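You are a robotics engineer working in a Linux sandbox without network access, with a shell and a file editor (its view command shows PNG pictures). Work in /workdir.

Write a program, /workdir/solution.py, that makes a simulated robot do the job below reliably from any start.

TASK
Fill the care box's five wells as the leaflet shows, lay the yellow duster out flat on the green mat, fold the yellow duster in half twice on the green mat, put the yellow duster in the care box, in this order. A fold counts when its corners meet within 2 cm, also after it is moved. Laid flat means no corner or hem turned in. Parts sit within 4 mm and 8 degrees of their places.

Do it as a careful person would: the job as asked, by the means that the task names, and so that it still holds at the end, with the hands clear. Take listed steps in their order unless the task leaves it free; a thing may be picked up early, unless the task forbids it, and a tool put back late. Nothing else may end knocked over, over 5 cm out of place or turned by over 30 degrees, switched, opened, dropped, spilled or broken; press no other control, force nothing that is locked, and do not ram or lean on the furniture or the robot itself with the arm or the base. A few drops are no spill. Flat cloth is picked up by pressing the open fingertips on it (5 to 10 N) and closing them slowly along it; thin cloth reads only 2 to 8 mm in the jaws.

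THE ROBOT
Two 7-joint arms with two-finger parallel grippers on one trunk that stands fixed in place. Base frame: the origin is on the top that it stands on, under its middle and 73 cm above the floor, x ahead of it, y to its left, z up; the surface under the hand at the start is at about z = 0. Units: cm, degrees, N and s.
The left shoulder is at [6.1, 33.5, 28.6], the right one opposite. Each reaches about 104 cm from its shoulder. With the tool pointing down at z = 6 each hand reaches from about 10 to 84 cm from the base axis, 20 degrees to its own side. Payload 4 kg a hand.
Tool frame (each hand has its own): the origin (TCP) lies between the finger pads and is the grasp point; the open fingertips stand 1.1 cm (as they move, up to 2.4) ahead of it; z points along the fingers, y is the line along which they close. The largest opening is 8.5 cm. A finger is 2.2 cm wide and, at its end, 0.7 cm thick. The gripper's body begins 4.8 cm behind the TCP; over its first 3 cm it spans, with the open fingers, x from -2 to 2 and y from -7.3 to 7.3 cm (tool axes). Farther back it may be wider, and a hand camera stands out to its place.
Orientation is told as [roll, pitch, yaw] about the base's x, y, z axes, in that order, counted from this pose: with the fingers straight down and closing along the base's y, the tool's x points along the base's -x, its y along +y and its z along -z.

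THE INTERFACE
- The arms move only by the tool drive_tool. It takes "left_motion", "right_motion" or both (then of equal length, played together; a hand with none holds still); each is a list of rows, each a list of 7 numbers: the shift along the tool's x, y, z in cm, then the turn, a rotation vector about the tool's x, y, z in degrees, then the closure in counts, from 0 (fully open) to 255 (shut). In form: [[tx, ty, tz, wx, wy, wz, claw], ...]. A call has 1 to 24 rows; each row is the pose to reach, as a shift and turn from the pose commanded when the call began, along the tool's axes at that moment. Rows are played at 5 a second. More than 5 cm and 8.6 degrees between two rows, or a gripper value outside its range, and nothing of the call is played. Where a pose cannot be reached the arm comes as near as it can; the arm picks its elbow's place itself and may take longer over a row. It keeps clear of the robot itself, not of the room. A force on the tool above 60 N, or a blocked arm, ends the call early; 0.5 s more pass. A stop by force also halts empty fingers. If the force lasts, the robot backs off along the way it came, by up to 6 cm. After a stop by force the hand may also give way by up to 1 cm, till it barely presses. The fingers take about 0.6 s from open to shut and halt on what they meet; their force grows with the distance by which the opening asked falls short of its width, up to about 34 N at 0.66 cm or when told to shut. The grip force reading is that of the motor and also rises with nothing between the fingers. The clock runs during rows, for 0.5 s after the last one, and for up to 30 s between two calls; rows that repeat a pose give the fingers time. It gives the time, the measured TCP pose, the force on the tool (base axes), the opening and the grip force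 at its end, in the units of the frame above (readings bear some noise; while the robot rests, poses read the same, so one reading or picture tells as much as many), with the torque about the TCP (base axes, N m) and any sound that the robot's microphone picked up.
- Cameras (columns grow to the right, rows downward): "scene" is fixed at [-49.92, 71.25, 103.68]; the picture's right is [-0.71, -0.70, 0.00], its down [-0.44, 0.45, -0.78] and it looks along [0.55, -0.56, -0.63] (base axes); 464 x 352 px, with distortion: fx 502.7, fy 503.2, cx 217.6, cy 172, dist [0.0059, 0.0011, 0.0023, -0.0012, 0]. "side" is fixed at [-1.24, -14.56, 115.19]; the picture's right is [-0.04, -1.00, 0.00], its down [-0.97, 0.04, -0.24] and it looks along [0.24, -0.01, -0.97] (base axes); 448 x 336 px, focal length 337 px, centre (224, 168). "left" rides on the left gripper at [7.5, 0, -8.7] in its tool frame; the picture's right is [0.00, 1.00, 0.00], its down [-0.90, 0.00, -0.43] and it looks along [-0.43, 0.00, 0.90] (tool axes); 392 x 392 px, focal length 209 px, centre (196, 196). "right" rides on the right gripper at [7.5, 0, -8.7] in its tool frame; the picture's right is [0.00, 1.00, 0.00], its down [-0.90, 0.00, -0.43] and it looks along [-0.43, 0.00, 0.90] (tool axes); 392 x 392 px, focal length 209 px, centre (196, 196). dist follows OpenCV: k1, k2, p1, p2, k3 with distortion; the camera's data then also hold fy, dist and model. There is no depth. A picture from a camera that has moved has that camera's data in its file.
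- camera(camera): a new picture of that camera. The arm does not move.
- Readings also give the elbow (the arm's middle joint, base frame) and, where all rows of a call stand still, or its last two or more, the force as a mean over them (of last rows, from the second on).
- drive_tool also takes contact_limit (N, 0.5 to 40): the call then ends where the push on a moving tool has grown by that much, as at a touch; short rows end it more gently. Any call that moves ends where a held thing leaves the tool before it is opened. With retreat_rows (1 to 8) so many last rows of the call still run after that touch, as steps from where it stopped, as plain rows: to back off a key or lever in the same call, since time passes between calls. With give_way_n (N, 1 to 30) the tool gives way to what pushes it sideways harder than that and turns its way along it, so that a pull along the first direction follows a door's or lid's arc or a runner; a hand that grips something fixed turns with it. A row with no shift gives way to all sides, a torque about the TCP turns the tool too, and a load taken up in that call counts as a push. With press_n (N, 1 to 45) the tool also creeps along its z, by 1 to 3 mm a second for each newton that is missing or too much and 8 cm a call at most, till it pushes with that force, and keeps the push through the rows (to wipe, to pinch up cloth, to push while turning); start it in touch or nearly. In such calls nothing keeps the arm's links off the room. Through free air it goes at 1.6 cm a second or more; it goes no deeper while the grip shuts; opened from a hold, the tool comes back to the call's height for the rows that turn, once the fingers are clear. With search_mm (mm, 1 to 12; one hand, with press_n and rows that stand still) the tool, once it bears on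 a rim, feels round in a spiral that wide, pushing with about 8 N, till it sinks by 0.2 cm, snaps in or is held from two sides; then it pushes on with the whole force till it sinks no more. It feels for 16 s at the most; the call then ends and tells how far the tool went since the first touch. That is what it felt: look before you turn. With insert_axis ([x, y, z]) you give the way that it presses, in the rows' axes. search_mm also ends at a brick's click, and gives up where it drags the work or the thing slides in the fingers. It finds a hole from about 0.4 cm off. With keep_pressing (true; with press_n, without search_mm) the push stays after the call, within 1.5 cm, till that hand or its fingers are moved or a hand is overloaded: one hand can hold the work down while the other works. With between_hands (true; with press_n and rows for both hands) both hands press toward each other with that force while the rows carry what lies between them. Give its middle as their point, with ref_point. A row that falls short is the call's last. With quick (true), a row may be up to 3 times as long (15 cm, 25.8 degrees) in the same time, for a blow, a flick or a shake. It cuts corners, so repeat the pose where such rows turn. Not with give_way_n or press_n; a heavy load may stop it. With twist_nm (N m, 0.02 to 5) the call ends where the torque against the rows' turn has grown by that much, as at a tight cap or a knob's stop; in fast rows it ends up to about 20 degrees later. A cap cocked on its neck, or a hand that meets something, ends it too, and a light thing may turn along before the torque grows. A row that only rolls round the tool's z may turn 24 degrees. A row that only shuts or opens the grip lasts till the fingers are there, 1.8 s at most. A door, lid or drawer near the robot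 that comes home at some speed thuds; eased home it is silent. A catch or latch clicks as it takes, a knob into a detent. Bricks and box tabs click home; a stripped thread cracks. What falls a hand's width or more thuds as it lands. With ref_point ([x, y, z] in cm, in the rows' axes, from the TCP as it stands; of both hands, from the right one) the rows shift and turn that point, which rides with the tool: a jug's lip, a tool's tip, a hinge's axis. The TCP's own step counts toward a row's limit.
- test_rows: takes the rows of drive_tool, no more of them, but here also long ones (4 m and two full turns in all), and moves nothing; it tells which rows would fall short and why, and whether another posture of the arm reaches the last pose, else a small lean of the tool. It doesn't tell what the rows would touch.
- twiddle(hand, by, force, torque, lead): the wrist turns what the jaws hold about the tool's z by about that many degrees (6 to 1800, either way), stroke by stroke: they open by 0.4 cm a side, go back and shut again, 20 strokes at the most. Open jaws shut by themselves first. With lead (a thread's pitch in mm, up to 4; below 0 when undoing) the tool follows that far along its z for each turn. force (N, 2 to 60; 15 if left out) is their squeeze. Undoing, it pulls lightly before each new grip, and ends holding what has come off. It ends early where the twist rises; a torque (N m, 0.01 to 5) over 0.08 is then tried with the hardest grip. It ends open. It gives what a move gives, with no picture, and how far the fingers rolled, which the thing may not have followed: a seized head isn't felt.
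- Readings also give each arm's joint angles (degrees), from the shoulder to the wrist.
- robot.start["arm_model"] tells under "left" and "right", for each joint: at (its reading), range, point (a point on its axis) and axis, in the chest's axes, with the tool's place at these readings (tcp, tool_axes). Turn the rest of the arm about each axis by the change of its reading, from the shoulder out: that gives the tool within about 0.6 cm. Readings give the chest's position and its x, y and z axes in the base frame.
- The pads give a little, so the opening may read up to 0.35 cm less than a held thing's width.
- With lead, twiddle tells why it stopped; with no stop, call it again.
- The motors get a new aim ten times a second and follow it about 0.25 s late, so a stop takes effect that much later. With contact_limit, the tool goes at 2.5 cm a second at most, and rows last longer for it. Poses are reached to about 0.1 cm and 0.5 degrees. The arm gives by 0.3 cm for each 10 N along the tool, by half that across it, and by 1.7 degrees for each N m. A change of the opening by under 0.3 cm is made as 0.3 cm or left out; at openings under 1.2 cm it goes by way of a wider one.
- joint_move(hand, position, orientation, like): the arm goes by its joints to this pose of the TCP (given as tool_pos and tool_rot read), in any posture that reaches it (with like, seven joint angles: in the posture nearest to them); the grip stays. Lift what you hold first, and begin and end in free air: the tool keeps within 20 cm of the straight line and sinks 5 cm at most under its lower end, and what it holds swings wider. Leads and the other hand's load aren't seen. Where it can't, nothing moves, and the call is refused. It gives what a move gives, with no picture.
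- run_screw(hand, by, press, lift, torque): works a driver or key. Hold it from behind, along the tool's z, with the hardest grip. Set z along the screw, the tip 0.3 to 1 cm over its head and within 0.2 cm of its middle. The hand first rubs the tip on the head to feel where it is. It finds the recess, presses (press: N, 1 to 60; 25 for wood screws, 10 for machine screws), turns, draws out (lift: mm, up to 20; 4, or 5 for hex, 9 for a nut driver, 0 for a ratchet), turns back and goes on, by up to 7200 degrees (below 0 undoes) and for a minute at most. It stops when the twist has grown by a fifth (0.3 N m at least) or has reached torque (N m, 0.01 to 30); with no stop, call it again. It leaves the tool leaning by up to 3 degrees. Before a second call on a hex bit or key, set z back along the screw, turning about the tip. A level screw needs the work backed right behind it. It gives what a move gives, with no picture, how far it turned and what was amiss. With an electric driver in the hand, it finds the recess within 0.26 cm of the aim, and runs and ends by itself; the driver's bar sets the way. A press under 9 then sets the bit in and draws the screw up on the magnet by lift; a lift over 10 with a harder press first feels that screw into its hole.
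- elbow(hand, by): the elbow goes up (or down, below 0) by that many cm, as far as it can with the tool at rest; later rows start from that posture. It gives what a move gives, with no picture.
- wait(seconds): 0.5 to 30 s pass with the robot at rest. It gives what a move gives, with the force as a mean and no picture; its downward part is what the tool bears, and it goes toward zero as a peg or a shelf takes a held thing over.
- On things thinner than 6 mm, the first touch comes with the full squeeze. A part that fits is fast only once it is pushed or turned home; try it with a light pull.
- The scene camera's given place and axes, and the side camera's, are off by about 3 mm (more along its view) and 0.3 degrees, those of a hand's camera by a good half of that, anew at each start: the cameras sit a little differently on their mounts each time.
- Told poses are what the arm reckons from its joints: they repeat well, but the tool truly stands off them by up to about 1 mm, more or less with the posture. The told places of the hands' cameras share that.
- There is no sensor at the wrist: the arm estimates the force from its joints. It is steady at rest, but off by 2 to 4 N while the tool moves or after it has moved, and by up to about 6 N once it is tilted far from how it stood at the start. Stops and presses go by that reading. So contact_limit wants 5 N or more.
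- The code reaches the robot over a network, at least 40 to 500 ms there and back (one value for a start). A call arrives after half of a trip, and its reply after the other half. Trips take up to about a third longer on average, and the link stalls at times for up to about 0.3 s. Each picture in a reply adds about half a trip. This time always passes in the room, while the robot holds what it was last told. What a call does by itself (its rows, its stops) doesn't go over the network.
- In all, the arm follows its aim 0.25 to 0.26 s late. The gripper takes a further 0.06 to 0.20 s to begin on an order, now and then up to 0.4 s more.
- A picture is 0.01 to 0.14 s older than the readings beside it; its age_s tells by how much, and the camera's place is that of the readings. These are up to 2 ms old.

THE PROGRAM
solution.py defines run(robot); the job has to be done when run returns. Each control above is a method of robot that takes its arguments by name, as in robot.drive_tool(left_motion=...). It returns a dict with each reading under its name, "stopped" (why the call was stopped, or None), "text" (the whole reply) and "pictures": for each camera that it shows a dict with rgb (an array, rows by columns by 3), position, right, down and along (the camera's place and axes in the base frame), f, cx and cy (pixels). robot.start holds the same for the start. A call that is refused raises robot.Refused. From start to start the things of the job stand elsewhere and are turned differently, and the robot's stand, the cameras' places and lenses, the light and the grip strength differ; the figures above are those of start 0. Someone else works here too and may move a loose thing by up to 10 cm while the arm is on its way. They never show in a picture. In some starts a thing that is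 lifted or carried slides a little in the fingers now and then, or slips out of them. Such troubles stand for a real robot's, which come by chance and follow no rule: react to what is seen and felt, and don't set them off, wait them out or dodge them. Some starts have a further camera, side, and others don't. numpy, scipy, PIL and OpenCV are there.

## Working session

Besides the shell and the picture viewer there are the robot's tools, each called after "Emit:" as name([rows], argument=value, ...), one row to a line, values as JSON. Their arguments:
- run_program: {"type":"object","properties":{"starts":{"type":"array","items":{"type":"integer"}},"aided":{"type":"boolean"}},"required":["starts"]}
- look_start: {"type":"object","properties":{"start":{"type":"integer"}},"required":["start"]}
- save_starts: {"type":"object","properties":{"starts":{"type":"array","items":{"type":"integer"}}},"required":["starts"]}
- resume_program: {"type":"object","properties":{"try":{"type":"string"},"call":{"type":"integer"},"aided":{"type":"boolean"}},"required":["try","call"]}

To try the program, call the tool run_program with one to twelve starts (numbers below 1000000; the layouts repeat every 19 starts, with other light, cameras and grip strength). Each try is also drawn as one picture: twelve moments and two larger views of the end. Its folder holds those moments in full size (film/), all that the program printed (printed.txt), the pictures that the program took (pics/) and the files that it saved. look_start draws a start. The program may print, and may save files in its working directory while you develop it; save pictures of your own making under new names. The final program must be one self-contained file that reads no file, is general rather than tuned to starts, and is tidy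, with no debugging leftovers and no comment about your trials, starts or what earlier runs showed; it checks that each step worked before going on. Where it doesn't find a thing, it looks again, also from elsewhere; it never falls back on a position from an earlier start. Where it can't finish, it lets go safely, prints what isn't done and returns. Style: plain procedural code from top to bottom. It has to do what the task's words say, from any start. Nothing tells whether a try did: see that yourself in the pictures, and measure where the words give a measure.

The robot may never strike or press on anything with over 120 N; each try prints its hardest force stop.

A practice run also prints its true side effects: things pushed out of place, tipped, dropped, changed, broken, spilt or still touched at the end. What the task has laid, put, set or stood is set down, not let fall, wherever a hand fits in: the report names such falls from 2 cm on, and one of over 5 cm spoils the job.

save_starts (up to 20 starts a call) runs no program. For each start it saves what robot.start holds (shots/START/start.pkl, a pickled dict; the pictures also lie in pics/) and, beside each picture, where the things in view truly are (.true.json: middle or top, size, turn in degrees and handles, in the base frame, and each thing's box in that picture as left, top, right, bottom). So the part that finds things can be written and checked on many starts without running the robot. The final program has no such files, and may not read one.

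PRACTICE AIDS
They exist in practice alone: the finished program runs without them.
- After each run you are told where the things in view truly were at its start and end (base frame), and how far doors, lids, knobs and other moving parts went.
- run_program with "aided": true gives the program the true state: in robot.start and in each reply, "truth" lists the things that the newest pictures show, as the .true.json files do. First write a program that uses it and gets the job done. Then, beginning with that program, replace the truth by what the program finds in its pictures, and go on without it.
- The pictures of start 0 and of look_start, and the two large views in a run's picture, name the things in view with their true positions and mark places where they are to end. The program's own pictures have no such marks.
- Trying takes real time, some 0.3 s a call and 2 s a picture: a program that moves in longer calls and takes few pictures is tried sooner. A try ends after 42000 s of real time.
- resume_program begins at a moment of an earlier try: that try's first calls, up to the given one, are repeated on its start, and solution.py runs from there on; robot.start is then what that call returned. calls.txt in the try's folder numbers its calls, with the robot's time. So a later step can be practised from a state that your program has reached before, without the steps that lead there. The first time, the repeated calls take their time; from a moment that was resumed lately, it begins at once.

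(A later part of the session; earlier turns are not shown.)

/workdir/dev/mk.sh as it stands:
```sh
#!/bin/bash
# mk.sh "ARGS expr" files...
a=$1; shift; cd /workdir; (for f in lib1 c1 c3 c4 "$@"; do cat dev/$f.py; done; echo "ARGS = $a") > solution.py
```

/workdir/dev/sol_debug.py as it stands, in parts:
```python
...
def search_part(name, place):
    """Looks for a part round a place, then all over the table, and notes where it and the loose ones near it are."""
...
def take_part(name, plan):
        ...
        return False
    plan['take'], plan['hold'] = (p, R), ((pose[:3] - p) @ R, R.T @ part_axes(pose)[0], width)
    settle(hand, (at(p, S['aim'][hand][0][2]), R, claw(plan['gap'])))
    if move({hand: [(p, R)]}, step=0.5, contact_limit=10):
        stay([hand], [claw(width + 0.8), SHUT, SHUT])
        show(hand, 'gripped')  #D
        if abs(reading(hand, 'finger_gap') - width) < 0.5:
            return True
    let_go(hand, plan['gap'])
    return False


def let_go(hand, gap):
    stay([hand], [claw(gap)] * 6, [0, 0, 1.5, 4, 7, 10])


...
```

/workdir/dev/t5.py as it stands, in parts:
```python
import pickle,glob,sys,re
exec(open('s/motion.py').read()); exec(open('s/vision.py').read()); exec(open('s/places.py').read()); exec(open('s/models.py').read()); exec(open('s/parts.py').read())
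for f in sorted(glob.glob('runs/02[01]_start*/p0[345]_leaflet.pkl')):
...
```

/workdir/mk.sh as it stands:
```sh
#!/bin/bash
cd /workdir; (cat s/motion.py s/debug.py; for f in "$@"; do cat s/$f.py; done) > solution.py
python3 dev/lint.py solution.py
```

```bash
cd /workdir; grep -n "" /tmp/mock/start16/log.txt | cut -c1-200 | sed -n 14,48p
```

```text
14:[ 49.6|   4|28] sunk 0.14 [0.0, 0.0, 0.0]
15:[ 52.2|   4|30] probe [-0.14  0.04  0.  ] [-0.26  0.06  6.2 ]
16:[ 53.9|   4|31] SHORT [30.46 -9.39  8.52] 
17:[ 53.9|   4|31] sunk 0.14 [0.0, 0.0, 0.0]
18:[ 56.5|   4|33] probe [ 0.14 -0.04  0.  ] [ 0.03 -0.02  6.2 ]
19:[ 60.2|   4|34] SHORT [30.75 -9.47  6.19] 
20:[ 60.2|   4|34] sunk 2.47 [0.0, 0.0, 0.0]
21:[ 62.3|   4|36] seat jar [30.9  20.86] [31.09 40.23]
22:[ 66.7|   5|40] PLAN bottle right 0 cost 1 tilt 0 w 3.6 [23.19 -9.19  6.55] 30 60 False True [23.63 -1.55 12.35]
23:[ 72.1|   5|44] found bottle [23.19 -9.19  5.3   0.    0.    0.  ] (array([23.2, -9.2,  5.3]), 73, 0) [21.19  0.9 ]
24:[ 80.1|   5|47] gripped right [23.18, -9.18, 6.55] F [0.0, 0.0, 0.0] gap 3.6 gf 0.1 q [ 54  25   0 133   0  21 -24]
25:[ 82.2|   5|48] SHORT [24.35 -1.43 12.35] 
26:[ 82.2|   5|48] LOST bottle
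27:[102.0|   5|59] found bottle [27.18 -1.7   2.7  35.   87.5   0.  ] (array([27.08, -2.  ,  1.8 ]), 18, 90) [48.87  0.81]
28:[102.0|   6|61] PLAN bottle right stand cost 42 tilt -40 w 3.6 [28.22 -0.97  5.86] 35 150 False True [30.78  5.41 10.66]
29:[105.7|   6|65] found bottle [28.27 -1.1   2.7  35.   87.5   0.  ] (array([27.08, -2.  ,  1.8 ]), 18, 90) [40.46  0.83]
30:[105.7|   6|65] MOVED bottle [27.18 -1.7   2.7  35.   87.5   0.  ] [28.27 -1.1   2.7  35.   87.5   0.  ]
31:[105.7|   6|67] PLAN bottle right stand cost 55 tilt -30 w 3.6 [29.18 -0.47  3.56] 35 150 False True [29.61  6.42  9.14]
32:[109.0|   7|71] found bottle [28.07 -1.3   2.7  33.75 87.5   0.  ] (array([27.08, -2.  ,  1.8 ]), 18, 90) [36.    0.83]
33:[114.8|   7|74] gripped right [28.99, -0.69, 5.93] F [0.0, 0.0, 0.0] gap 0.0 gf 0.1 q [ 49  51   0  85  -8  73 -11]
34:[121.6|   7|79] PLAN bottle left stand cost 42 tilt -50 w 3.6 [29.25 -0.51  5.7 ] 34 -135 False True [33.22  6.82 10.8 ]
35:[126.6|   7|83] found bottle [28.77 -0.8   2.7  35.   87.5   0.  ] (array([27.08, -2.  ,  1.8 ]), 18, 90) [49.42  0.82]
36:[133.4|   7|86] gripped left [29.94, 0.01, 3.29] F [0.0, 0.0, 0.0] gap 0.0 gf 0.0 q [ 24  56   0 100 -47  64 -22]
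37:[135.5|   7|89] PLAN bottle left lie cost 84 tilt 0 w 3.6 [29.18 -0.51  3.72] 35 -30 False True [32.29  5.91  8.72]
38:[139.3|   8|93] found bottle [27.57 -1.6   2.7  33.75 87.5   0.  ] (array([27.08, -2.  ,  1.8 ]), 18, 90) [23.32  0.68]
39:[139.3|   8|93] MOVED bottle [28.77 -0.8   2.7  35.   87.5   0.  ] [27.57 -1.6   2.7  33.75 87.5   0.  ]
40:[143.5|   8|97] PLAN bottle right stand cost 42 tilt -40 w 3.6 [28.63 -0.89  5.86] 34 150 False True [31.05  5.43 10.66]
41:[149.7|   8|101] found bottle [28.37 -1.1   2.7  33.75 87.5   0.  ] (array([27.08, -2.  ,  1.8 ]), 18, 90) [39.99  0.82]
42:[149.7|   8|101] MOVED bottle [27.57 -1.6   2.7  33.75 87.5   0.  ] [28.37 -1.1   2.7  33.75 87.5   0.  ]
43:[149.7|   8|103] PLAN bottle right stand cost 54 tilt -30 w 3.6 [29.29 -0.49  3.56] 34 150 False True [29.71  6.41  9.14]
44:[153.0|   9|107] found bottle [28.07 -1.3   2.7  33.75 87.5   0.  ] (array([27.08, -2.  ,  1.8 ]), 18, 90) [35.75  0.82]
45:[158.8|   9|110] gripped right [28.99, -0.69, 5.94] F [0.0, 0.0, 0.0] gap 0.0 gf 0.1 q [ 49  51   0  85  -8  73 -11]
46:[165.6|   9|115] PLAN bottle left stand cost 42 tilt -50 w 3.6 [29.25 -0.51  5.7 ] 34 -135 False True [33.22  6.82 10.8 ]
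47:[170.6|   9|119] found bottle [28.87 -0.8   2.7  33.75 87.5   0.  ] (array([27.08, -2.  ,  1.8 ]), 18, 90) [49.14  0.82]
48:[170.6|   9|119] MOVED bottle [28.07 -1.3   2.7  33.75 87.5   0.  ] [28.87 -0.8   2.7  33.75 87.5   0.  ]
```

```bash
cd /workdir; python3 - <<'E'
def sub(f,a,b):
    t=open(f).read(); assert t.count(a)==1,(f,a,t.count(a)); open(f,'w').write(t.replace(a,b))
sub('s/parts.py','''    let_go(hand, plan['gap'])
    return False
''','''    let_go(hand, plan['gap'])
    search_part(name, pose)
    return False
''')
E
./mk.sh vision places models parts cloth fold main x3; cp solution.py dev/sol_debug.py; cp s/{motion,debug,vision,places,models,parts,cloth,fold,main,x3}.py bak/s_069/
```

```text
(no output)
```

Emit:
run_program(starts=[147,148,149,150,151,152,153,154,155,156,157,158], aided=true)

```text
start 147: the program ran to its end; ended at 362 s after 150 calls; force stops 0; side effects: none; picture: runs/069_start147/film.png
truly, at the start (base frame, cm): oak oil bottle middle [12.6, 6.4, 5.3], turned -121.0 degrees; beeswax jar middle [14.8, -5.8, 2.4], turned -123.0 degrees; green touch-up pot middle [19.1, 4.5, 2.8], turned 4.0 degrees; blue touch-up pot middle [29.9, -23.8, 2.8], turned 30.0 degrees; cork block middle [3.4, -11.9, 3.5], turned 131.0 degrees; yellow duster middle [28.9, 66.1, 1.8], its own corners [[37.6, 70.1, 0.1], [31.5, 62.0, 0.1], [17.5, 65.9, 0.1], [32.8, 75.4, 0.4]], 32% lying open; green mat top [39.5, 33.5, 0.2], turned -90.0 degrees; care box top [44.1, -3.5, 0.8], turned -90.0 degrees; care box middle [41.0, -3.5, 1.8], turned -90.0 degrees; care leaflet middle [65.4, -9.0, 13.3], turned -90.0 degrees
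truly, at the end (base frame, cm): oak oil bottle middle [12.6, 6.4, 5.3], turned -121.0 degrees; beeswax jar middle [14.8, -5.8, 2.4], turned -123.0 degrees; green touch-up pot middle [19.1, 4.5, 2.8], turned 4.0 degrees; blue touch-up pot middle [29.9, -23.8, 2.8], turned 30.0 degrees; cork block middle [3.4, -11.9, 3.5], turned 131.0 degrees; yellow duster middle [42.3, 29.6, 0.8], its own corners [[34.2, 36.1, 0.3], [37.6, 36.6, 1.4], [32.6, 33.4, 0.3], [34.7, 36.0, 0.5]], 27% lying open; green mat top [39.5, 33.5, 0.2], turned -90.0 degrees; care box top [44.1, -3.5, 0.8], turned -90.0 degrees; care box middle [41.0, -3.5, 1.8], turned -90.0 degrees
Not done: lay the duster out flat, fold it twice, put it in the box (time).

start 148: the program ran to its end; ended at 440 s after 244 calls; force stops 0; side effects: none; picture: runs/069_start148/film.png
truly, at the start (base frame, cm): oak oil bottle middle [33.7, -38.8, 5.3], turned 158.0 degrees; beeswax jar middle [20.3, -3.8, 2.4], turned 140.0 degrees; green touch-up pot middle [13.4, 12.3, 2.8], turned 133.0 degrees; blue touch-up pot middle [19.9, -28.2, 2.8], turned -1.0 degrees; cork block middle [6.0, 7.6, 3.5], turned 9.0 degrees; yellow duster middle [28.3, 57.9, 1.7], its own corners [[37.9, 57.7, 0.1], [27.8, 54.1, 0.5], [15.9, 63.0, 0.1], [36.2, 65.1, 0.1]], 33% lying open; green mat top [39.5, 23.5, 0.2], turned -90.0 degrees; care box top [44.1, -13.5, 0.8], turned -90.0 degrees; care box middle [41.0, -13.5, 1.8], turned -90.0 degrees; care leaflet middle [65.4, -19.0, 13.3], turned -90.0 degrees
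truly, at the end (base frame, cm): oak oil bottle middle [30.9, -4.4, 6.1], turned -128.0 degrees; beeswax jar middle [30.9, -9.3, 3.2], turned 95.0 degrees; green touch-up pot middle [30.8, -14.7, 3.6], turned 177.0 degrees; blue touch-up pot middle [30.9, -19.1, 3.6], turned -75.0 degrees; cork block middle [30.8, -23.2, 4.3], turned 90.0 degrees; yellow duster middle [44.0, -13.9, 1.2], its own corners [[36.7, -6.7, 0.9], [38.0, -6.7, 2.1], [36.6, -6.0, 1.0], [37.3, -5.9, 0.9]], 25% lying open; green mat top [39.5, 23.5, 0.2], turned -90.0 degrees; care box top [44.1, -13.5, 0.8], turned -90.0 degrees; care box middle [41.0, -13.5, 1.8], turned -90.0 degrees; care leaflet middle [65.4, -19.0, 13.3], turned -90.0 degrees

start 149: the program ran to its end; ended at 541 s after 305 calls; force stops 0; side effects: none; picture: runs/069_start149/film.png
truly, at the start (base frame, cm): oak oil bottle middle [23.2, -9.2, 5.3], turned -17.0 degrees; beeswax jar middle [2.2, -15.4, 2.4], turned -58.0 degrees; green touch-up pot middle [8.7, 16.0, 2.8], turned 105.0 degrees; blue touch-up pot middle [29.1, -38.6, 2.8], turned -22.0 degrees; cork block middle [18.8, -17.6, 3.5], turned 98.0 degrees; yellow duster middle [29.9, 54.4, 2.0], its own corners [[37.3, 57.9, 0.1], [29.4, 54.6, 0.8], [18.2, 54.1, 0.1], [33.0, 62.6, 0.1]], 29% lying open; green mat top [39.5, 23.5, 0.2], turned -90.0 degrees; care box top [44.1, -13.5, 0.8], turned -90.0 degrees; care box middle [41.0, -13.5, 1.8], turned -90.0 degrees; care leaflet middle [65.4, -19.0, 13.3], turned -90.0 degrees
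truly, at the end (base frame, cm): oak oil bottle middle [31.0, -4.3, 6.1], turned 13.0 degrees; beeswax jar middle [30.9, -9.6, 3.2], turned 18.0 degrees; green touch-up pot middle [30.8, -14.6, 3.6], turned 134.0 degrees; blue touch-up pot middle [30.8, -19.2, 3.6], turned 51.0 degrees; cork block middle [31.0, -23.3, 4.3], turned 90.0 degrees; yellow duster middle [41.2, 19.3, 0.7], its own corners [[32.5, 24.9, 0.3], [32.6, 25.5, 0.7], [32.3, 25.4, 1.1], [34.8, 24.0, 0.3]], 26% lying open; green mat top [39.5, 23.5, 0.2], turned -90.0 degrees; care box top [44.1, -13.5, 0.8], turned -90.0 degrees; care box middle [41.0, -13.5, 1.8], turned -90.0 degrees
Not done: lay the duster out flat, fold it twice, put it in the box (time).

start 150: the program ran to its end; ended at 237 s after 161 calls; force stops 0; side effects: none; picture: runs/069_start150/film.png
truly, at the start (base frame, cm): oak oil bottle middle [7.0, -8.1, 5.3], turned 6.0 degrees; beeswax jar middle [22.0, -36.8, 2.4], turned -178.0 degrees; green touch-up pot middle [0.6, -24.5, 2.8], turned -6.0 degrees; blue touch-up pot middle [11.0, 6.1, 2.8], turned 116.0 degrees; cork block middle [18.5, -16.0, 3.5], turned -6.0 degrees; yellow duster middle [31.4, 52.7, 1.6], its own corners [[38.8, 55.0, 0.1], [31.0, 49.7, 0.1], [16.8, 51.7, 0.1], [34.5, 62.8, -0.2]], 31% lying open; green mat top [39.5, 18.5, 0.2], turned -90.0 degrees; care box top [44.1, -18.5, 0.8], turned -90.0 degrees; care box middle [41.0, -18.5, 1.8], turned -90.0 degrees; care leaflet middle [65.4, -24.0, 13.3], turned -90.0 degrees
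truly, at the end (base frame, cm): oak oil bottle middle [7.0, -8.1, 5.3], turned 6.0 degrees; beeswax jar middle [22.0, -36.8, 2.4], turned -178.0 degrees; green touch-up pot middle [0.6, -24.5, 2.8], turned -6.0 degrees; blue touch-up pot middle [11.0, 6.1, 2.8], turned 116.0 degrees; cork block middle [18.5, -16.0, 3.5], turned -6.0 degrees; yellow duster middle [31.4, 52.7, 1.6], its own corners [[38.8, 55.0, 0.1], [31.0, 49.7, 0.1], [16.8, 51.7, 0.1], [34.5, 62.8, -0.2]], 31% lying open; green mat top [39.5, 18.5, 0.2], turned -90.0 degrees; care box top [44.1, -18.5, 0.8], turned -90.0 degrees; care box middle [41.0, -18.5, 1.8], turned -90.0 degrees; care leaflet middle [65.4, -24.0, 13.3], turned -90.0 degrees
Not done: fill the wells, lay the duster out flat, fold it twice, put it in the box (the jar does not go into its well).

start 151: the program ran to its end; ended at 488 s after 248 calls; force stops 0; side effects: none; picture: runs/069_start151/film.png
truly, at the start (base frame, cm): oak oil bottle middle [32.1, -41.7, 5.3], turned 61.0 degrees; beeswax jar middle [10.3, -9.4, 2.4], turned 162.0 degrees; green touch-up pot middle [6.7, 12.7, 2.8], turned 60.0 degrees; blue touch-up pot middle [7.3, -23.7, 2.8], turned -172.0 degrees; cork block middle [17.3, -22.6, 3.5], turned -180.0 degrees; yellow duster middle [30.6, 48.8, 1.8], its own corners [[39.3, 51.4, 0.1], [29.5, 47.0, 0.1], [17.3, 49.3, 0.1], [35.0, 56.7, 0.1]], 31% lying open; green mat top [34.5, 18.5, 0.2], turned -90.0 degrees; care box top [39.1, -18.5, 0.8], turned -90.0 degrees; care leaflet middle [60.4, -24.0, 13.3], turned -90.0 degrees; care box middle [36.0, -18.5, 1.8], turned -90.0 degrees
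truly, at the end (base frame, cm): oak oil bottle middle [32.1, -41.7, 5.3], turned 61.0 degrees; beeswax jar middle [10.3, -9.4, 2.4], turned 162.0 degrees; green touch-up pot middle [6.7, 12.7, 2.8], turned 60.0 degrees; blue touch-up pot middle [7.3, -23.7, 2.8], turned -172.0 degrees; cork block middle [17.3, -22.6, 3.5], turned -180.0 degrees; yellow duster middle [39.5, -18.6, 1.2], its own corners [[32.4, -11.3, 1.5], [33.1, -10.6, 1.5], [32.5, -10.7, 1.9], [32.9, -10.7, 2.0]], 26% lying open; green mat top [34.5, 18.5, 0.2], turned -90.0 degrees; care box top [39.1, -18.5, 0.8], turned -90.0 degrees; care box middle [36.0, -18.5, 1.8], turned -90.0 degrees; care leaflet middle [60.4, -24.0, 13.3], turned -90.0 degrees

start 152: the program ran to its end; ended at 470 s after 178 calls; force stops 0; side effects: none; picture: runs/069_start152/film.png
truly, at the start (base frame, cm): oak oil bottle middle [14.6, -15.5, 5.3], turned 42.0 degrees; beeswax jar middle [5.4, -23.9, 2.4], turned 27.0 degrees; green touch-up pot middle [17.6, -32.7, 2.8], turned -34.0 degrees; blue touch-up pot middle [14.8, -26.2, 2.8], turned -96.0 degrees; cork block middle [22.6, -16.7, 3.5], turned 106.0 degrees; yellow duster middle [39.3, 41.0, 1.8], its own corners [[46.7, 43.2, 0.1], [38.9, 39.1, 1.3], [25.6, 41.4, 0.1], [42.0, 50.7, 0.1]], 30% lying open; green mat top [39.5, 8.5, 0.2], turned -90.0 degrees; care box top [44.1, -28.5, 0.8], turned -90.0 degrees; care leaflet middle [65.4, -34.0, 13.3], turned -90.0 degrees; care box middle [41.0, -28.5, 1.8], turned -90.0 degrees
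truly, at the end (base frame, cm): oak oil bottle middle [14.6, -15.5, 5.3], turned 42.0 degrees; beeswax jar middle [5.4, -23.9, 2.4], turned 27.0 degrees; green touch-up pot middle [17.6, -32.7, 2.8], turned -34.0 degrees; blue touch-up pot middle [14.8, -26.2, 2.8], turned -96.0 degrees; cork block middle [22.6, -16.7, 3.5], turned 106.0 degrees; yellow duster middle [44.2, -28.6, 1.2], its own corners [[36.5, -22.1, 0.9], [36.4, -21.3, 1.1], [35.9, -21.3, 0.9], [37.3, -21.0, 0.9]], 26% lying open; green mat top [39.5, 8.5, 0.2], turned -90.0 degrees; care box top [44.1, -28.5, 0.8], turned -90.0 degrees; care box middle [41.0, -28.5, 1.8], turned -90.0 degrees; care leaflet middle [65.4, -34.0, 13.3], turned -90.0 degrees

start 153: the program ran to its end; ended at 373 s after 181 calls; force stops 0; side effects: none; picture: runs/069_start153/film.png
truly, at the start (base frame, cm): oak oil bottle middle [6.6, -23.9, 5.3], turned -45.0 degrees; beeswax jar middle [13.6, -23.2, 2.4], turned -16.0 degrees; green touch-up pot middle [10.3, -12.3, 2.8], turned -127.0 degrees; blue touch-up pot middle [21.1, -28.5, 2.8], turned -79.0 degrees; cork block middle [22.1, -17.3, 3.5], turned -139.0 degrees; yellow duster middle [32.6, 42.0, 1.8], its own corners [[41.5, 45.8, 0.1], [32.3, 38.9, 0.1], [19.2, 40.4, 0.1], [35.4, 51.7, 0.1]], 33% lying open; green mat top [39.5, 13.5, 0.2], turned -90.0 degrees; care box top [44.1, -23.5, 0.8], turned -90.0 degrees; care box middle [41.0, -23.5, 1.8], turned -90.0 degrees; care leaflet middle [65.4, -29.0, 13.3], turned -90.0 degrees
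truly, at the end (base frame, cm): oak oil bottle middle [6.6, -23.9, 5.3], turned -45.0 degrees; beeswax jar middle [13.6, -23.2, 2.4], turned -16.0 degrees; green touch-up pot middle [10.3, -12.3, 2.8], turned -127.0 degrees; blue touch-up pot middle [21.1, -28.5, 2.8], turned -79.0 degrees; cork block middle [22.1, -17.3, 3.5], turned -139.0 degrees; yellow duster middle [29.1, 18.7, 0.7], its own corners [[26.3, 37.9, 0.1], [43.6, 18.1, 0.3], [22.5, -3.5, 1.3], [40.3, 21.2, 0.3]], 49% lying open; green mat top [39.5, 13.5, 0.2], turned -90.0 degrees; care box top [44.1, -23.5, 0.8], turned -90.0 degrees; care box middle [41.0, -23.5, 1.8], turned -90.0 degrees; care leaflet middle [65.4, -29.0, 13.3], turned -90.0 degrees
Not done: lay the duster out flat, fold it twice, put it in the box (time).

start 154: the program ran to its end; ended at 514 s after 227 calls; force stops 0; side effects: none; picture: runs/069_start154/film.png
truly, at the start (base frame, cm): oak oil bottle middle [4.2, -15.2, 5.3], turned 3.0 degrees; beeswax jar middle [20.5, -6.7, 2.4], turned -96.0 degrees; green touch-up pot middle [11.3, 6.7, 2.8], turned -121.0 degrees; blue touch-up pot middle [10.2, -4.6, 2.8], turned 34.0 degrees; cork block middle [19.7, -15.2, 3.5], turned -5.0 degrees; yellow duster middle [36.1, 59.7, 1.5], its own corners [[44.3, 60.2, 0.1], [35.4, 55.1, 0.1], [23.4, 60.8, 0.1], [39.6, 67.0, -4.5]], 32% lying open; green mat top [39.5, 23.5, 0.2], turned -90.0 degrees; care box top [44.1, -13.5, 0.8], turned -90.0 degrees; care box middle [41.0, -13.5, 1.8], turned -90.0 degrees; care leaflet middle [65.4, -19.0, 13.3], turned -90.0 degrees
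truly, at the end (base frame, cm): oak oil bottle middle [30.8, -4.4, 6.1], turned 34.0 degrees; beeswax jar middle [30.9, -9.4, 3.2], turned -141.0 degrees; green touch-up pot middle [30.8, -14.6, 3.6], turned -166.0 degrees; blue touch-up pot middle [30.8, -19.2, 3.6], turned 79.0 degrees; cork block middle [31.0, -23.2, 4.3], turned 90.0 degrees; yellow duster middle [43.8, 20.6, 0.5], its own corners [[36.8, 4.7, 0.3], [36.4, 5.2, 1.0], [36.3, 35.7, 0.3], [37.4, 36.1, 0.9]], 50% lying open; green mat top [39.5, 23.5, 0.2], turned -90.0 degrees; care box top [44.1, -13.5, 0.8], turned -90.0 degrees; care box middle [41.0, -13.5, 1.8], turned -90.0 degrees; care leaflet middle [65.4, -19.0, 13.3], turned -90.0 degrees
Not done: lay the duster out flat, fold it twice, put it in the box (time).

start 155: the program ran to its end; ended at 665 s after 326 calls; force stops 0; side effects: none; picture: runs/069_start155/film.png
truly, at the start (base frame, cm): oak oil bottle middle [14.6, -27.8, 5.3], turned -8.0 degrees; beeswax jar middle [27.3, -42.5, 2.4], turned 67.0 degrees; green touch-up pot middle [13.8, 6.9, 2.8], turned -33.0 degrees; blue touch-up pot middle [17.2, -8.5, 2.8], turned 113.0 degrees; cork block middle [16.9, -20.5, 3.5], turned -62.0 degrees; yellow duster middle [32.2, 60.8, 1.7], its own corners [[40.6, 66.2, 0.1], [33.2, 57.7, 0.2], [18.6, 56.3, 0.1], [33.5, 67.2, -4.9]], 30% lying open; green mat top [39.5, 23.5, 0.2], turned -90.0 degrees; care box top [44.1, -13.5, 0.8], turned -90.0 degrees; care box middle [41.0, -13.5, 1.8], turned -90.0 degrees; care leaflet middle [65.4, -19.0, 13.3], turned -90.0 degrees
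truly, at the end (base frame, cm): oak oil bottle middle [31.0, -4.3, 6.1], turned -129.0 degrees; beeswax jar middle [31.0, -9.4, 3.2], turned 143.0 degrees; green touch-up pot middle [30.9, -14.8, 3.6], turned 11.0 degrees; blue touch-up pot middle [30.9, -19.2, 3.6], turned 11.0 degrees; cork block middle [31.0, -23.3, 4.3], turned -90.0 degrees; yellow duster middle [44.0, -14.2, 1.2], its own corners [[36.4, -7.4, 1.1], [37.2, -6.1, 1.3], [37.5, -6.4, 1.1], [36.8, -6.6, 1.0]], 26% lying open; green mat top [39.5, 23.5, 0.2], turned -90.0 degrees; care box top [44.1, -13.5, 0.8], turned -90.0 degrees; care box middle [41.0, -13.5, 1.8], turned -90.0 degrees; care leaflet middle [65.4, -19.0, 13.3], turned -90.0 degrees

start 156: the program ran to its end; ended at 648 s after 309 calls; force stops 0; side effects: none; picture: runs/069_start156/film.png
truly, at the start (base frame, cm): oak oil bottle middle [8.3, -6.4, 5.3], turned -131.0 degrees; beeswax jar middle [24.4, -23.1, 2.4], turned 80.0 degrees; green touch-up pot middle [20.0, 1.1, 2.8], turned -134.0 degrees; blue touch-up pot middle [14.3, -14.5, 2.8], turned -64.0 degrees; cork block middle [8.1, 13.3, 3.5], turned -71.0 degrees; yellow duster middle [31.9, 61.7, 1.8], its own corners [[38.9, 64.1, 0.1], [30.9, 62.0, 0.1], [19.3, 60.1, 0.1], [34.8, 71.3, 0.1]], 30% lying open; green mat top [39.5, 33.5, 0.2], turned -90.0 degrees; care box top [44.1, -3.5, 0.8], turned -90.0 degrees; care box middle [41.0, -3.5, 1.8], turned -90.0 degrees; care leaflet middle [65.4, -9.0, 13.3], turned -90.0 degrees
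truly, at the end (base frame, cm): oak oil bottle middle [30.9, 5.7, 6.1], turned -132.0 degrees; beeswax jar middle [31.0, 0.5, 3.2], turned 95.0 degrees; green touch-up pot middle [30.9, -4.6, 3.6], turned -135.0 degrees; blue touch-up pot middle [30.8, -9.1, 3.6], turned 176.0 degrees; cork block middle [31.0, -13.4, 4.3], turned -90.0 degrees; yellow duster middle [39.7, 29.5, 0.4], its own corners [[54.1, 12.9, 0.3], [23.4, 15.4, 0.3], [25.6, 45.6, 0.3], [56.6, 43.8, 0.3]], 98% lying open; green mat top [39.5, 33.5, 0.2], turned -90.0 degrees; care box top [44.1, -3.5, 0.8], turned -90.0 degrees; care box middle [41.0, -3.5, 1.8], turned -90.0 degrees; care leaflet middle [65.4, -9.0, 13.3], turned -90.0 degrees
Not done: lay the duster out flat, fold it twice, put it in the box (time).

start 157: the program ran to its end; ended at 545 s after 308 calls; force stops 0; side effects: none; picture: runs/069_start157/film.png
truly, at the start (base frame, cm): oak oil bottle middle [23.9, -24.0, 5.3], turned 55.0 degrees; beeswax jar middle [20.0, 6.2, 2.4], turned -49.0 degrees; green touch-up pot middle [22.3, -9.0, 2.8], turned 164.0 degrees; blue touch-up pot middle [11.6, -13.8, 2.8], turned 58.0 degrees; cork block middle [15.7, -24.3, 3.5], turned -144.0 degrees; yellow duster middle [37.6, 67.9, 1.8], its own corners [[46.4, 68.8, 0.1], [36.5, 67.8, 0.3], [23.8, 70.0, 0.1], [43.3, 73.4, 0.1]], 29% lying open; green mat top [39.5, 33.5, 0.2], turned -90.0 degrees; care box top [44.1, -3.5, 0.8], turned -90.0 degrees; care box middle [41.0, -3.5, 1.8], turned -90.0 degrees; care leaflet middle [65.4, -9.0, 13.3], turned -90.0 degrees
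truly, at the end (base frame, cm): oak oil bottle middle [30.9, 5.6, 6.1], turned 101.0 degrees; beeswax jar middle [30.9, 0.7, 3.2], turned 31.0 degrees; green touch-up pot middle [30.9, -4.8, 3.6], turned 180.0 degrees; blue touch-up pot middle [30.8, -9.2, 3.6], turned -76.0 degrees; cork block middle [30.8, -13.3, 4.3], turned -90.0 degrees; yellow duster middle [44.0, -3.1, 1.2], its own corners [[36.9, 5.2, 1.2], [38.1, 5.5, 1.0], [37.9, 5.1, 0.9], [37.4, 4.7, 0.9]], 26% lying open; green mat top [39.5, 33.5, 0.2], turned -90.0 degrees; care box top [44.1, -3.5, 0.8], turned -90.0 degrees; care box middle [41.0, -3.5, 1.8], turned -90.0 degrees; care leaflet middle [65.4, -9.0, 13.3], turned -90.0 degrees

start 158: the program ran to its end; ended at 270 s after 128 calls; force stops 0; side effects: none; picture: runs/069_start158/film.png
truly, at the start (base frame, cm): oak oil bottle middle [22.8, -27.4, 5.3], turned -136.0 degrees; beeswax jar middle [5.6, -11.6, 2.4], turned 79.0 degrees; green touch-up pot middle [1.1, -20.2, 2.8], turned 138.0 degrees; blue touch-up pot middle [39.3, -42.7, 2.8], turned 47.0 degrees; cork block middle [9.5, 2.5, 3.5], turned -35.0 degrees; yellow duster middle [27.6, 51.5, 1.4], its own corners [[35.0, 56.0, 0.1], [27.0, 50.6, 0.4], [15.2, 47.2, 0.1], [29.0, 56.9, -5.9]], 30% lying open; green mat top [39.5, 13.5, 0.2], turned -90.0 degrees; care box top [44.1, -23.5, 0.8], turned -90.0 degrees; care box middle [41.0, -23.5, 1.8], turned -90.0 degrees; care leaflet middle [65.4, -29.0, 13.3], turned -90.0 degrees
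truly, at the end (base frame, cm): oak oil bottle middle [22.8, -27.4, 5.3], turned -136.0 degrees; beeswax jar middle [5.6, -11.6, 2.4], turned 79.0 degrees; green touch-up pot middle [1.1, -20.2, 2.8], turned 138.0 degrees; blue touch-up pot middle [39.3, -42.7, 2.8], turned 47.0 degrees; cork block middle [9.5, 2.5, 3.5], turned -35.0 degrees; yellow duster middle [43.6, -23.7, 1.2], its own corners [[36.3, -17.0, 0.9], [36.7, -15.9, 1.5], [36.2, -15.7, 1.2], [36.3, -15.9, 1.1]], 27% lying open; green mat top [39.5, 13.5, 0.2], turned -90.0 degrees; care box top [44.1, -23.5, 0.8], turned -90.0 degrees; care box middle [41.0, -23.5, 1.8], turned -90.0 degrees; care leaflet middle [65.4, -29.0, 13.3], turned -90.0 degrees
```

```bash
cd /workdir; cp bak/s_068/solution.py solution.py; for d in runs/069_*; do echo $d; grep -a "ARCH\|UNEVEN\|RESULT\|MISFIT\|FAILED\|DONE" $d/log.txt | cut -c1-110; done
```

```text
runs/069_start147
[264.4|2015|110] RESULT flat
[297.2|2284|123] RESULT fold1 [0.2, 0.5, 31.4, 31.5, 31.5, 31.6]
[297.2|2284|123] MISFIT -0.20
[309.8|2334|129] ARCH left edge -0.7 [-14.8  14.9]
[324.9|2557|136] ARCH right edge -0.9 [-13.2  14.1]
[338.8|2722|139] ARCH right edge -2.1 [-11.4  12.2]
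[338.8|2722|139] UNEVEN 0.8 [0.43, 0.43]
[359.6|2870|148] RESULT fold2 [0.5, 3.1, 3.1, 3.3, 3.6, 6.0]
[359.6|2870|148] MISFIT 0.88
[359.6|2870|148] FAILED time
runs/069_start148
[332.0|1650|194] RESULT flat
[362.2|1903|207] RESULT fold1 [0.4, 1.0, 31.2, 31.2, 31.9, 31.9]
[362.2|1903|207] MISFIT -0.57
[372.0|1938|213] ARCH left edge -0.9 [-14.6  14.9]
[386.5|2129|220] ARCH right edge -1.4 [-13.4  13.3]
[404.3|2379|223] ARCH right edge -1.9 [-11.9  11.3]
[404.3|2379|223] UNEVEN 0.6 [0.49, 0.72]
[424.2|2547|232] RESULT fold2 [1.1, 1.1, 1.2, 1.3, 1.3, 1.3]
[424.2|2547|232] MISFIT -0.52
[440.3|2678|244] RESULT stow [0.7, 0.7, 1.0, 1.6, 1.8, 1.9]
[440.3|2678|244] MISFIT -0.33
[440.3|2678|244] DONE
runs/069_start149
[447.5|1863|264] RESULT flat
[478.8|2119|277] RESULT fold1 [0.3, 0.5, 31.7, 31.7, 31.8, 31.8]
[478.8|2119|277] MISFIT -0.53
[489.4|2158|283] ARCH left edge -0.6 [-14.8  14.8]
[504.2|2386|290] ARCH right edge -1.1 [-15.7  14.3]
[518.3|2573|293] ARCH right edge -2.3 [-13.5  12.1]
[518.3|2573|293] UNEVEN 1.4 [0.56, 0.43]
[538.0|2730|302] RESULT fold2 [0.5, 0.7, 1.0, 2.5, 2.7, 3.0]
[538.0|2730|302] MISFIT -0.43
[538.0|2730|302] FAILED time
runs/069_start150
[233.4| 575|159] FAILED the jar does not go into its well
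runs/069_start151
[388.8|2422|198] RESULT flat
[419.9|2643|211] RESULT fold1 [0.5, 0.6, 31.3, 31.3, 31.4, 31.4]
[419.9|2643|211] MISFIT -0.27
[429.8|2674|217] ARCH left edge -0.6 [-14.7  14.9]
[439.0|2767|224] ARCH right edge -1.2 [-13.7  13.5]
[452.1|2892|227] ARCH right edge -1.9 [-12.3  11.7]
[452.1|2892|227] UNEVEN 0.6 [0.4, 0.52]
[471.9|3019|236] RESULT fold2 [0.6, 0.8, 0.9, 1.1, 1.3, 1.7]
[471.9|3019|236] MISFIT -0.38
[488.4|3142|248] RESULT stow [0.4, 0.5, 0.7, 0.7, 0.9, 1.0]
[488.4|3142|248] MISFIT -0.42
[488.4|3142|248] DONE
runs/069_start152
[329.4|2076|126] RESULT flat
[366.2|2352|139] RESULT fold1 [0.4, 0.6, 31.3, 31.4, 31.5, 31.6]
[366.2|2352|139] MISFIT -0.53
[379.5|2403|145] ARCH left edge -0.6 [-14.9  14.9]
[396.5|2607|152] ARCH right edge -1.2 [-14.4  13.2]
[410.9|2756|155] ARCH right edge -2.1 [-11.9  11.6]
[410.9|2756|155] UNEVEN 0.3 [0.48, 0.48]
[447.8|2951|166] RESULT fold2 [0.5, 0.8, 1.0, 1.0, 1.2, 1.6]
[447.8|2951|166] MISFIT -0.15
[468.7|3101|178] RESULT stow [0.5, 0.8, 1.0, 1.0, 1.4, 1.4]
[468.7|3101|178] MISFIT -0.13
[468.7|3101|178] DONE
runs/069_start153
[206.3|1237|92] RESULT flat
[234.9|1431|105] RESULT fold1 [0.5, 1.2, 30.8, 30.9, 31.2, 31.3]
[234.9|1431|105] MISFIT -0.38
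[246.4|1475|111] ARCH left edge -0.7 [-14.7  14.9]
[256.8|1632|118] ARCH right edge -1.5 [-13.3  14.6]
[266.2|1779|121] ARCH right edge -1.9 [-11.9  13. ]
[266.2|1779|121] UNEVEN 1.1 [0.32, 0.48]
[287.4|1940|130] RESULT fold2 [0.7, 1.0, 1.1, 1.2, 1.5, 1.7]
[287.4|1940|130] MISFIT -0.30
[370.6|2604|179] FAILED time
runs/069_start154
[473.5|2537|212] RESULT flat
[510.6|2770|225] RESULT fold1 [0.9, 1.3, 30.5, 30.9, 31.0, 31.4]
[510.6|2770|225] MISFIT 0.13
[510.6|2770|225] FAILED time
runs/069_start155
[544.7|2200|276] RESULT flat
[579.7|2446|289] RESULT fold1 [0.3, 0.8, 30.9, 31.1, 31.3, 31.5]
[579.7|2446|289] MISFIT -0.49
[591.6|2481|295] ARCH left edge -0.5 [-14.6  14.9]
[607.5|2688|302] ARCH right edge -1.2 [-14.1  13.4]
[617.6|2788|305] ARCH right edge -1.6 [-12.1  11.6]
[617.6|2788|305] UNEVEN 0.5 [0.44, 0.39]
[641.6|2933|314] RESULT fold2 [0.9, 1.5, 1.9, 1.9, 2.1, 2.1]
[641.6|2933|314] MISFIT -0.00
[664.5|3100|326] RESULT stow [0.5, 0.7, 0.7, 0.9, 1.5, 1.5]
[664.5|3100|326] MISFIT -0.25
[664.5|3100|326] DONE
runs/069_start156
[645.4|3267|307] FAILED time
runs/069_start157
[432.7|1946|250] RESULT flat
[459.8|2107|263] RESULT fold1 [0.9, 1.3, 31.0, 31.2, 31.5, 31.7]
[459.8|2107|263] MISFIT -0.39
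[470.3|2142|269] ARCH left edge -0.7 [-14.8  14.6]
[484.3|2313|276] ARCH right edge -1.6 [-13.8  13.1]
[498.2|2462|279] ARCH right edge -1.8 [-11.4  11.5]
[498.2|2462|279] UNEVEN 0.1 [0.36, 0.53]
[526.4|2653|296] RESULT fold2 [0.6, 1.1, 1.2, 5.5, 5.9, 6.5]
[526.4|2653|296] MISFIT -0.22
[544.6|2788|308] RESULT stow [0.5, 0.6, 0.8, 1.0, 1.1, 1.3]
[544.6|2788|308] MISFIT -0.39
[544.6|2788|308] DONE
runs/069_start158
[168.6|1028|78] RESULT flat
[194.9|1199|91] RESULT fold1 [0.9, 1.3, 31.0, 31.6, 31.7, 32.3]
[194.9|1199|91] MISFIT -0.02
[205.4|1233|97] ARCH left edge -1.6 [-14.7  14.6]
[215.6|1347|104] ARCH right edge -1.3 [-14.1  13.4]
[229.6|1526|107] ARCH right edge -2.0 [-12.   11.5]
[229.6|1526|107] UNEVEN 0.5 [0.31, 0.39]
[251.7|1718|116] RESULT fold2 [0.5, 0.6, 0.7, 1.2, 1.6, 1.6]
[251.7|1718|116] MISFIT -0.26
[269.5|1909|128] RESULT stow [0.2, 0.6, 0.6, 1.1, 1.3, 1.3]
[269.5|1909|128] MISFIT -0.55
[269.5|1909|128] DONE
```

```bash
cd /workdir; cut -c1-230 runs/069_start150/log.txt | head -50; grep -ah "seat " runs/069_*/log.txt | cut -c1-90 | head -70
```

```text
[  6.0|  23|5] leaflet 0.08309178799390793 0.18127723038196564 (197, 297) (176, 293)
[ 33.7|  92|12] found jar [ 37.81 -13.31   3.2    0.     0.     0.  ] ([22.0, -36.8, 2.4], -178.0, 0) [67.57  0.77]
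[ 33.7|  92|12] found bottle [ 7.   -8.06  5.3   0.    0.    0.  ] ([7.0, -8.1, 5.3], 6.0, 0) [67.57  0.77]
[ 33.7|  92|12] found green pot [  0.75 -24.38   2.8    0.     0.     0.  ] ([0.6, -24.5, 2.8], -6.0, 0) [67.57  0.77]
[ 33.7|  92|12] found blue pot [11.12  6.19  2.8   0.    0.    0.  ] ([11.0, 6.1, 2.8], 116.0, 0) [67.57  0.77]
[ 33.7|  92|12] found cork [ 18.56 -15.94   3.5   85.     0.     0.  ] ([18.5, -16.0, 3.5], -6.0, 0) [67.57  0.77]
[ 41.4| 112|16] PLAN jar right 1 cost 1 tilt 0 w 4.8 [ 37.81 -13.31   6.3 ] 30 15 False True [ 34.37 -13.83  10.05]
[ 46.0| 123|20] found jar [ 41.06 -13.38   3.2    0.     0.     0.  ] ([22.0, -36.8, 2.4], -178.0, 0) [26.91  0.7 ]
[ 46.0| 123|20] MOVED jar [ 37.81 -13.31   3.2    0.     0.     0.  ] [ 41.06 -13.38   3.2    0.     0.     0.  ]
[ 46.0| 126|22] PLAN jar right 1 cost 1 tilt 0 w 4.8 [ 41.06 -13.38   6.3 ] 30 15 False True [ 35.95 -13.71  10.05]
[ 50.8| 133|26] found jar [ 41.31 -12.25   3.2    0.     0.     0.  ] ([22.0, -36.8, 2.4], -178.0, 0) [30.92  0.74]
[ 50.8| 133|26] MOVED jar [ 41.06 -13.38   3.2    0.     0.     0.  ] [ 41.31 -12.25   3.2    0.     0.     0.  ]
[ 50.8| 137|28] PLAN jar right 1 cost 1 tilt 0 w 4.8 [ 41.31 -12.25   6.3 ] 30 15 False True [ 36.07 -13.18  10.05]
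[ 55.3| 146|32] found jar [ 41.88 -12.75   3.2    0.     0.     0.  ] ([22.0, -36.8, 2.4], -178.0, 0) [30.65  0.72]
[ 62.4| 163|35] gripped right [41.9, -12.75, 6.3] F [-0.1, 1.2, -2.2] gap 0.0 gf 20.6 q [ 26  34  -4 112   4  34  -3]
[ 70.6| 184|42] found jar [ 40.19 -12.38   3.2    0.     0.     0.  ] ([22.0, -36.8, 2.4], -178.0, 0) [37.3   0.56]
[ 70.6| 189|44] PLAN jar right 1 cost 1 tilt 0 w 4.8 [ 40.19 -12.38   6.3 ] 30 15 False True [ 35.53 -13.29  10.05]
[ 76.8| 201|48] found jar [ 41.   -12.25   3.2    0.     0.     0.  ] ([22.0, -36.8, 2.4], -178.0, 0) [28.93  0.7 ]
[ 83.7| 213|51] gripped right [40.99, -12.22, 6.3] F [0.0, 0.0, 0.5] gap 0.0 gf 21.5 q [ 28  34  -4 113   4  33  -4]
[ 91.7| 232|58] found jar [ 41.09 -12.7    7.1   89.    72.5    0.  ] ([22.0, -36.8, 2.4], -178.0, 0) [44.71  0.5 ]
[ 99.4| 251|62] PLAN jar left stand cost 28 tilt -50 w 4.8 [ 41.11 -11.3    7.82] 89 30 False True [33.19 -3.22 10.32]
[106.5| 265|66] NOT THERE jar [ 41.09 -12.7    7.1   89.    72.5    0.  ] None
[120.4| 296|74] found jar [ 40.44 -12.06   3.2    0.     0.     0.  ] ([22.0, -36.8, 2.4], -178.0, 0) [36.38  0.56]
[120.4| 302|76] PLAN jar right 1 cost 1 tilt 0 w 4.8 [ 40.44 -12.06   6.3 ] 30 15 False True [ 35.65 -13.14  10.05]
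[126.6| 312|80] found jar [ 41.38 -13.     3.2    0.     0.     0.  ] ([22.0, -36.8, 2.4], -178.0, 0) [29.37  0.69]
[126.6| 312|80] MOVED jar [ 40.44 -12.06   3.2    0.     0.     0.  ] [ 41.38 -13.     3.2    0.     0.     0.  ]
[126.6| 316|82] PLAN jar right 1 cost 1 tilt 0 w 4.8 [ 41.38 -13.     6.3 ] 30 15 False True [ 36.1  -13.52  10.05]
[131.2| 324|86] found jar [ 41.62 -13.25   3.2    0.     0.     0.  ] ([22.0, -36.8, 2.4], -178.0, 0) [30.59  0.72]
[139.7| 342|90] gripped right [41.63, -13.21, 6.33] F [1.4, 0.1, -0.8] gap 0.0 gf 22.6 q [ 25  34  -6 113   6  33  -5]
[148.6| 367|97] found jar [ 40.44 -12.62   3.2    0.     0.     0.  ] ([22.0, -36.8, 2.4], -178.0, 0) [42.78  0.65]
[148.6| 373|99] PLAN jar right 1 cost 1 tilt 0 w 4.8 [ 40.44 -12.62   6.3 ] 30 15 False True [ 35.65 -13.4   10.05]
[154.4| 380|103] found jar [ 40.88 -12.     3.2    0.     0.     0.  ] ([22.0, -36.8, 2.4], -178.0, 0) [28.1   0.68]
[162.8| 399|107] gripped right [40.88, -12.04, 6.29] F [-0.8, 1.7, -0.8] gap 0.0 gf 22.1 q [ 27  34  -6 113   6  33  -6]
[178.7| 441|116] found jar [ 43.44 -16.76   6.05 268.   102.5    0.  ] ([22.0, -36.8, 2.4], -178.0, 0) [39.24  0.47]
[178.7| 446|118] PLAN jar left lie cost 78 tilt 0 w 4.8 [ 43.42 -17.25   6.94] -92 -45 False True [39.61 -4.55  9.44]
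[187.4| 462|122] NOT THERE jar [ 43.44 -16.76   6.05 268.   102.5    0.  ] [ 46.12 -18.19   3.2    0.     0.     0.  ]
[200.8| 495|130] found jar [ 41.25 -16.12   3.2    0.     0.     0.  ] ([22.0, -36.8, 2.4], -178.0, 0) [37.94  0.56]
[200.8| 501|132] PLAN jar right 1 cost 1 tilt 0 w 4.8 [ 41.25 -16.12   6.3 ] 30 15 False True [ 36.08 -14.96  10.05]
[206.2| 510|136] found jar [ 41.75 -17.75   3.2    0.     0.     0.  ] ([22.0, -36.8, 2.4], -178.0, 0) [31.32  0.72]
[206.2| 511|136] MOVED jar [ 41.25 -16.12   3.2    0.     0.     0.  ] [ 41.75 -17.75   3.2    0.     0.     0.  ]
[206.2| 514|138] PLAN jar right 1 cost 1 tilt 0 w 4.8 [ 41.75 -17.75   6.3 ] 30 15 False True [ 36.37 -15.67  10.05]
[211.5| 524|142] found jar [ 41.75 -17.5    3.2    0.     0.     0.  ] ([22.0, -36.8, 2.4], -178.0, 0) [32.05  0.75]
[220.0| 543|146] gripped right [41.75, -17.49, 6.25] F [-2.2, 0.5, -2.7] gap 0.0 gf 22.1 q [ 20  33  -4 116   5  32   2]
[227.4| 560|153] found jar [ 40.25 -13.25   3.2    0.     0.     0.  ] ([22.0, -36.8, 2.4], -178.0, 0) [41.3   0.63]
[227.4| 566|155] PLAN jar right 1 cost 1 tilt 0 w 4.8 [ 40.25 -13.25   6.3 ] 30 15 False True [ 35.56 -13.69  10.05]
[233.4| 575|159] found jar [ 40.75 -12.     3.2    0.     0.     0.  ] ([22.0, -36.8, 2.4], -178.0, 0) [24.47  0.6 ]
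[233.4| 575|159] MOVED jar [ 40.25 -13.25   3.2    0.     0.     0.  ] [ 40.75 -12.     3.2    0.     0.     0.  ]
[233.4| 575|159] FAILED the jar does not go into its well
[ 55.8| 153|32] seat jar [27.94 13.22] [33.55 44.92]
[ 83.6| 230|50] seat bottle [16.14 -2.2 ] [21.65 31.77]
[109.5| 306|68] seat green pot [14.67  8.06] [15.98 20.36]
[137.9| 389|88] seat blue pot [24.91 -6.62] [27.39 43.08]
[180.4| 512|118] seat cork [34.06  1.  ] [51.81 85.52]
[183.7| 521|121] seat blue pot [13.18  1.37] [18.55 24.41]
[183.7| 521|121] seat jar [27.29 13.83] [31.62 40.6 ]
[183.7| 521|121] seat bottle [ 18.15 -10.21] [25.   34.03]
[183.7| 521|121] seat green pot [13.63  4.17] [18.  23.5]
[183.7| 521|121] seat cork [30.17 15.99] [35.42 49.29]
[164.3| 431|109] seat jar [28.02 18.54] [30.8  39.67]
[200.5| 532|130] seat bottle [14.94  5.45] [21.7  31.87]
[233.5| 622|151] seat green pot [15.13 10.1 ] [15.81 20.05]
[261.5| 699|169] seat blue pot [12.9   8.26] [20.9  29.52]
[295.7| 791|190] seat cork [19.51 17.52] [24.22 32.04]
[304.9| 814|195] seat bottle [16.92  1.41] [25.1  33.72]
[304.9| 814|195] seat blue pot [12.2   7.65] [18.54 24.39]
[304.9| 814|195] seat jar [26.28 18.62] [31.74 40.8 ]
[304.9| 814|195] seat green pot [12.18  9.15] [18.06 23.59]
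[304.9| 814|195] seat cork [29.33 23.58] [35.08 48.42]
[ 66.1| 178|31] seat jar [27.15 13.16] [33.15 44.17]
[111.0| 289|53] seat bottle [7.81 2.26] [15.88 20.46]
[142.4| 379|71] seat green pot [19.73  3.54] [21.34 30.35]
[180.5| 479|90] seat blue pot [16.04  6.2 ] [19.22 26.28]
[212.5| 571|107] seat cork [32.33  8.43] [44.12 69.21]
[216.9| 582|110] seat blue pot [13.38  2.29] [18.58 24.46]
[216.9| 582|110] seat jar [28.36 14.86] [31.71 40.76]
[216.9| 582|110] seat cork [32.08 17.85] [35.35 48.42]
[216.9| 582|110] seat bottle [18.98 -7.85] [24.85 32.9 ]
[216.9| 582|110] seat green pot [14.03  3.73] [18.06 23.6 ]
[ 72.0| 195|35] seat jar [30.77 10.79] [35.75 49.31]
[105.5| 285|54] seat bottle [ 42.54 -33.26] [ 56.21 110.86]
[140.7| 379|74] seat green pot [15.03  8.49] [17.26 22.65]
[329.4| 853|173] seat blue pot [15.63  6.74] [19.16 26.17]
[367.3| 954|193] seat cork [19.87 19.89] [23.8  31.32]
[378.4| 979|198] seat cork [30.44 18.34] [35.85 49.23]
[378.4| 979|198] seat blue pot [14.16  3.33] [18.69 24.65]
[378.4| 979|198] seat jar [26.83 14.43] [31.73 40.8 ]
[378.4| 979|198] seat bottle [19.03 -6.11] [25.12 33.27]
[378.4| 979|198] seat green pot [14.65  5.19] [18.13 23.72]
[ 62.3| 167|31] seat jar [34.94  9.1 ] [39.29 56.61]
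[106.1| 284|55] seat bottle [16.48 -1.08] [21.69 31.87]
[131.5| 356|72] seat green pot [17.32  6.21] [19.28 26.39]
[174.4| 475|96] seat blue pot [16.16  6.19] [23.65 35.03]
[210.2| 567|116] seat cork [22.88 17.36] [27.58 37.93]
[214.3| 578|119] seat green pot [14.64  6.64] [17.9  23.32]
[214.3| 578|119] seat jar [28.05 16.77] [31.51 40.4 ]
[214.3| 578|119] seat bottle [18.1  -1.94] [24.86 34.34]
[214.3| 578|119] seat blue pot [14.02  4.77] [18.42 24.19]
[214.3| 578|119] seat cork [28.79 18.29] [35.04 49.75]
[155.3| 395|92] seat jar [28.63 15.74] [33.25 44.37]
[188.8| 491|113] seat bottle [21.24 -9.98] [33.44 55.17]
[218.9| 570|135] seat green pot [14.27  7.79] [19.11 26.09]
[250.4| 650|155] seat blue pot [18.13  2.65] [23.88 35.5 ]
[277.7| 730|173] seat cork [34.71  0.29] [52.69 87.26]
[281.4| 738|176] seat jar [26.43 17.83] [31.46 40.32]
[281.4| 738|176] seat blue pot [12.34  5.98] [18.44 24.22]
[281.4| 738|176] seat bottle [17.91 -3.61] [24.73 33.98]
[281.4| 738|176] seat green pot [13.73  6.96] [17.89 23.3 ]
[281.4| 738|176] seat cork [29.13 18.32] [35.24 50.07]
```

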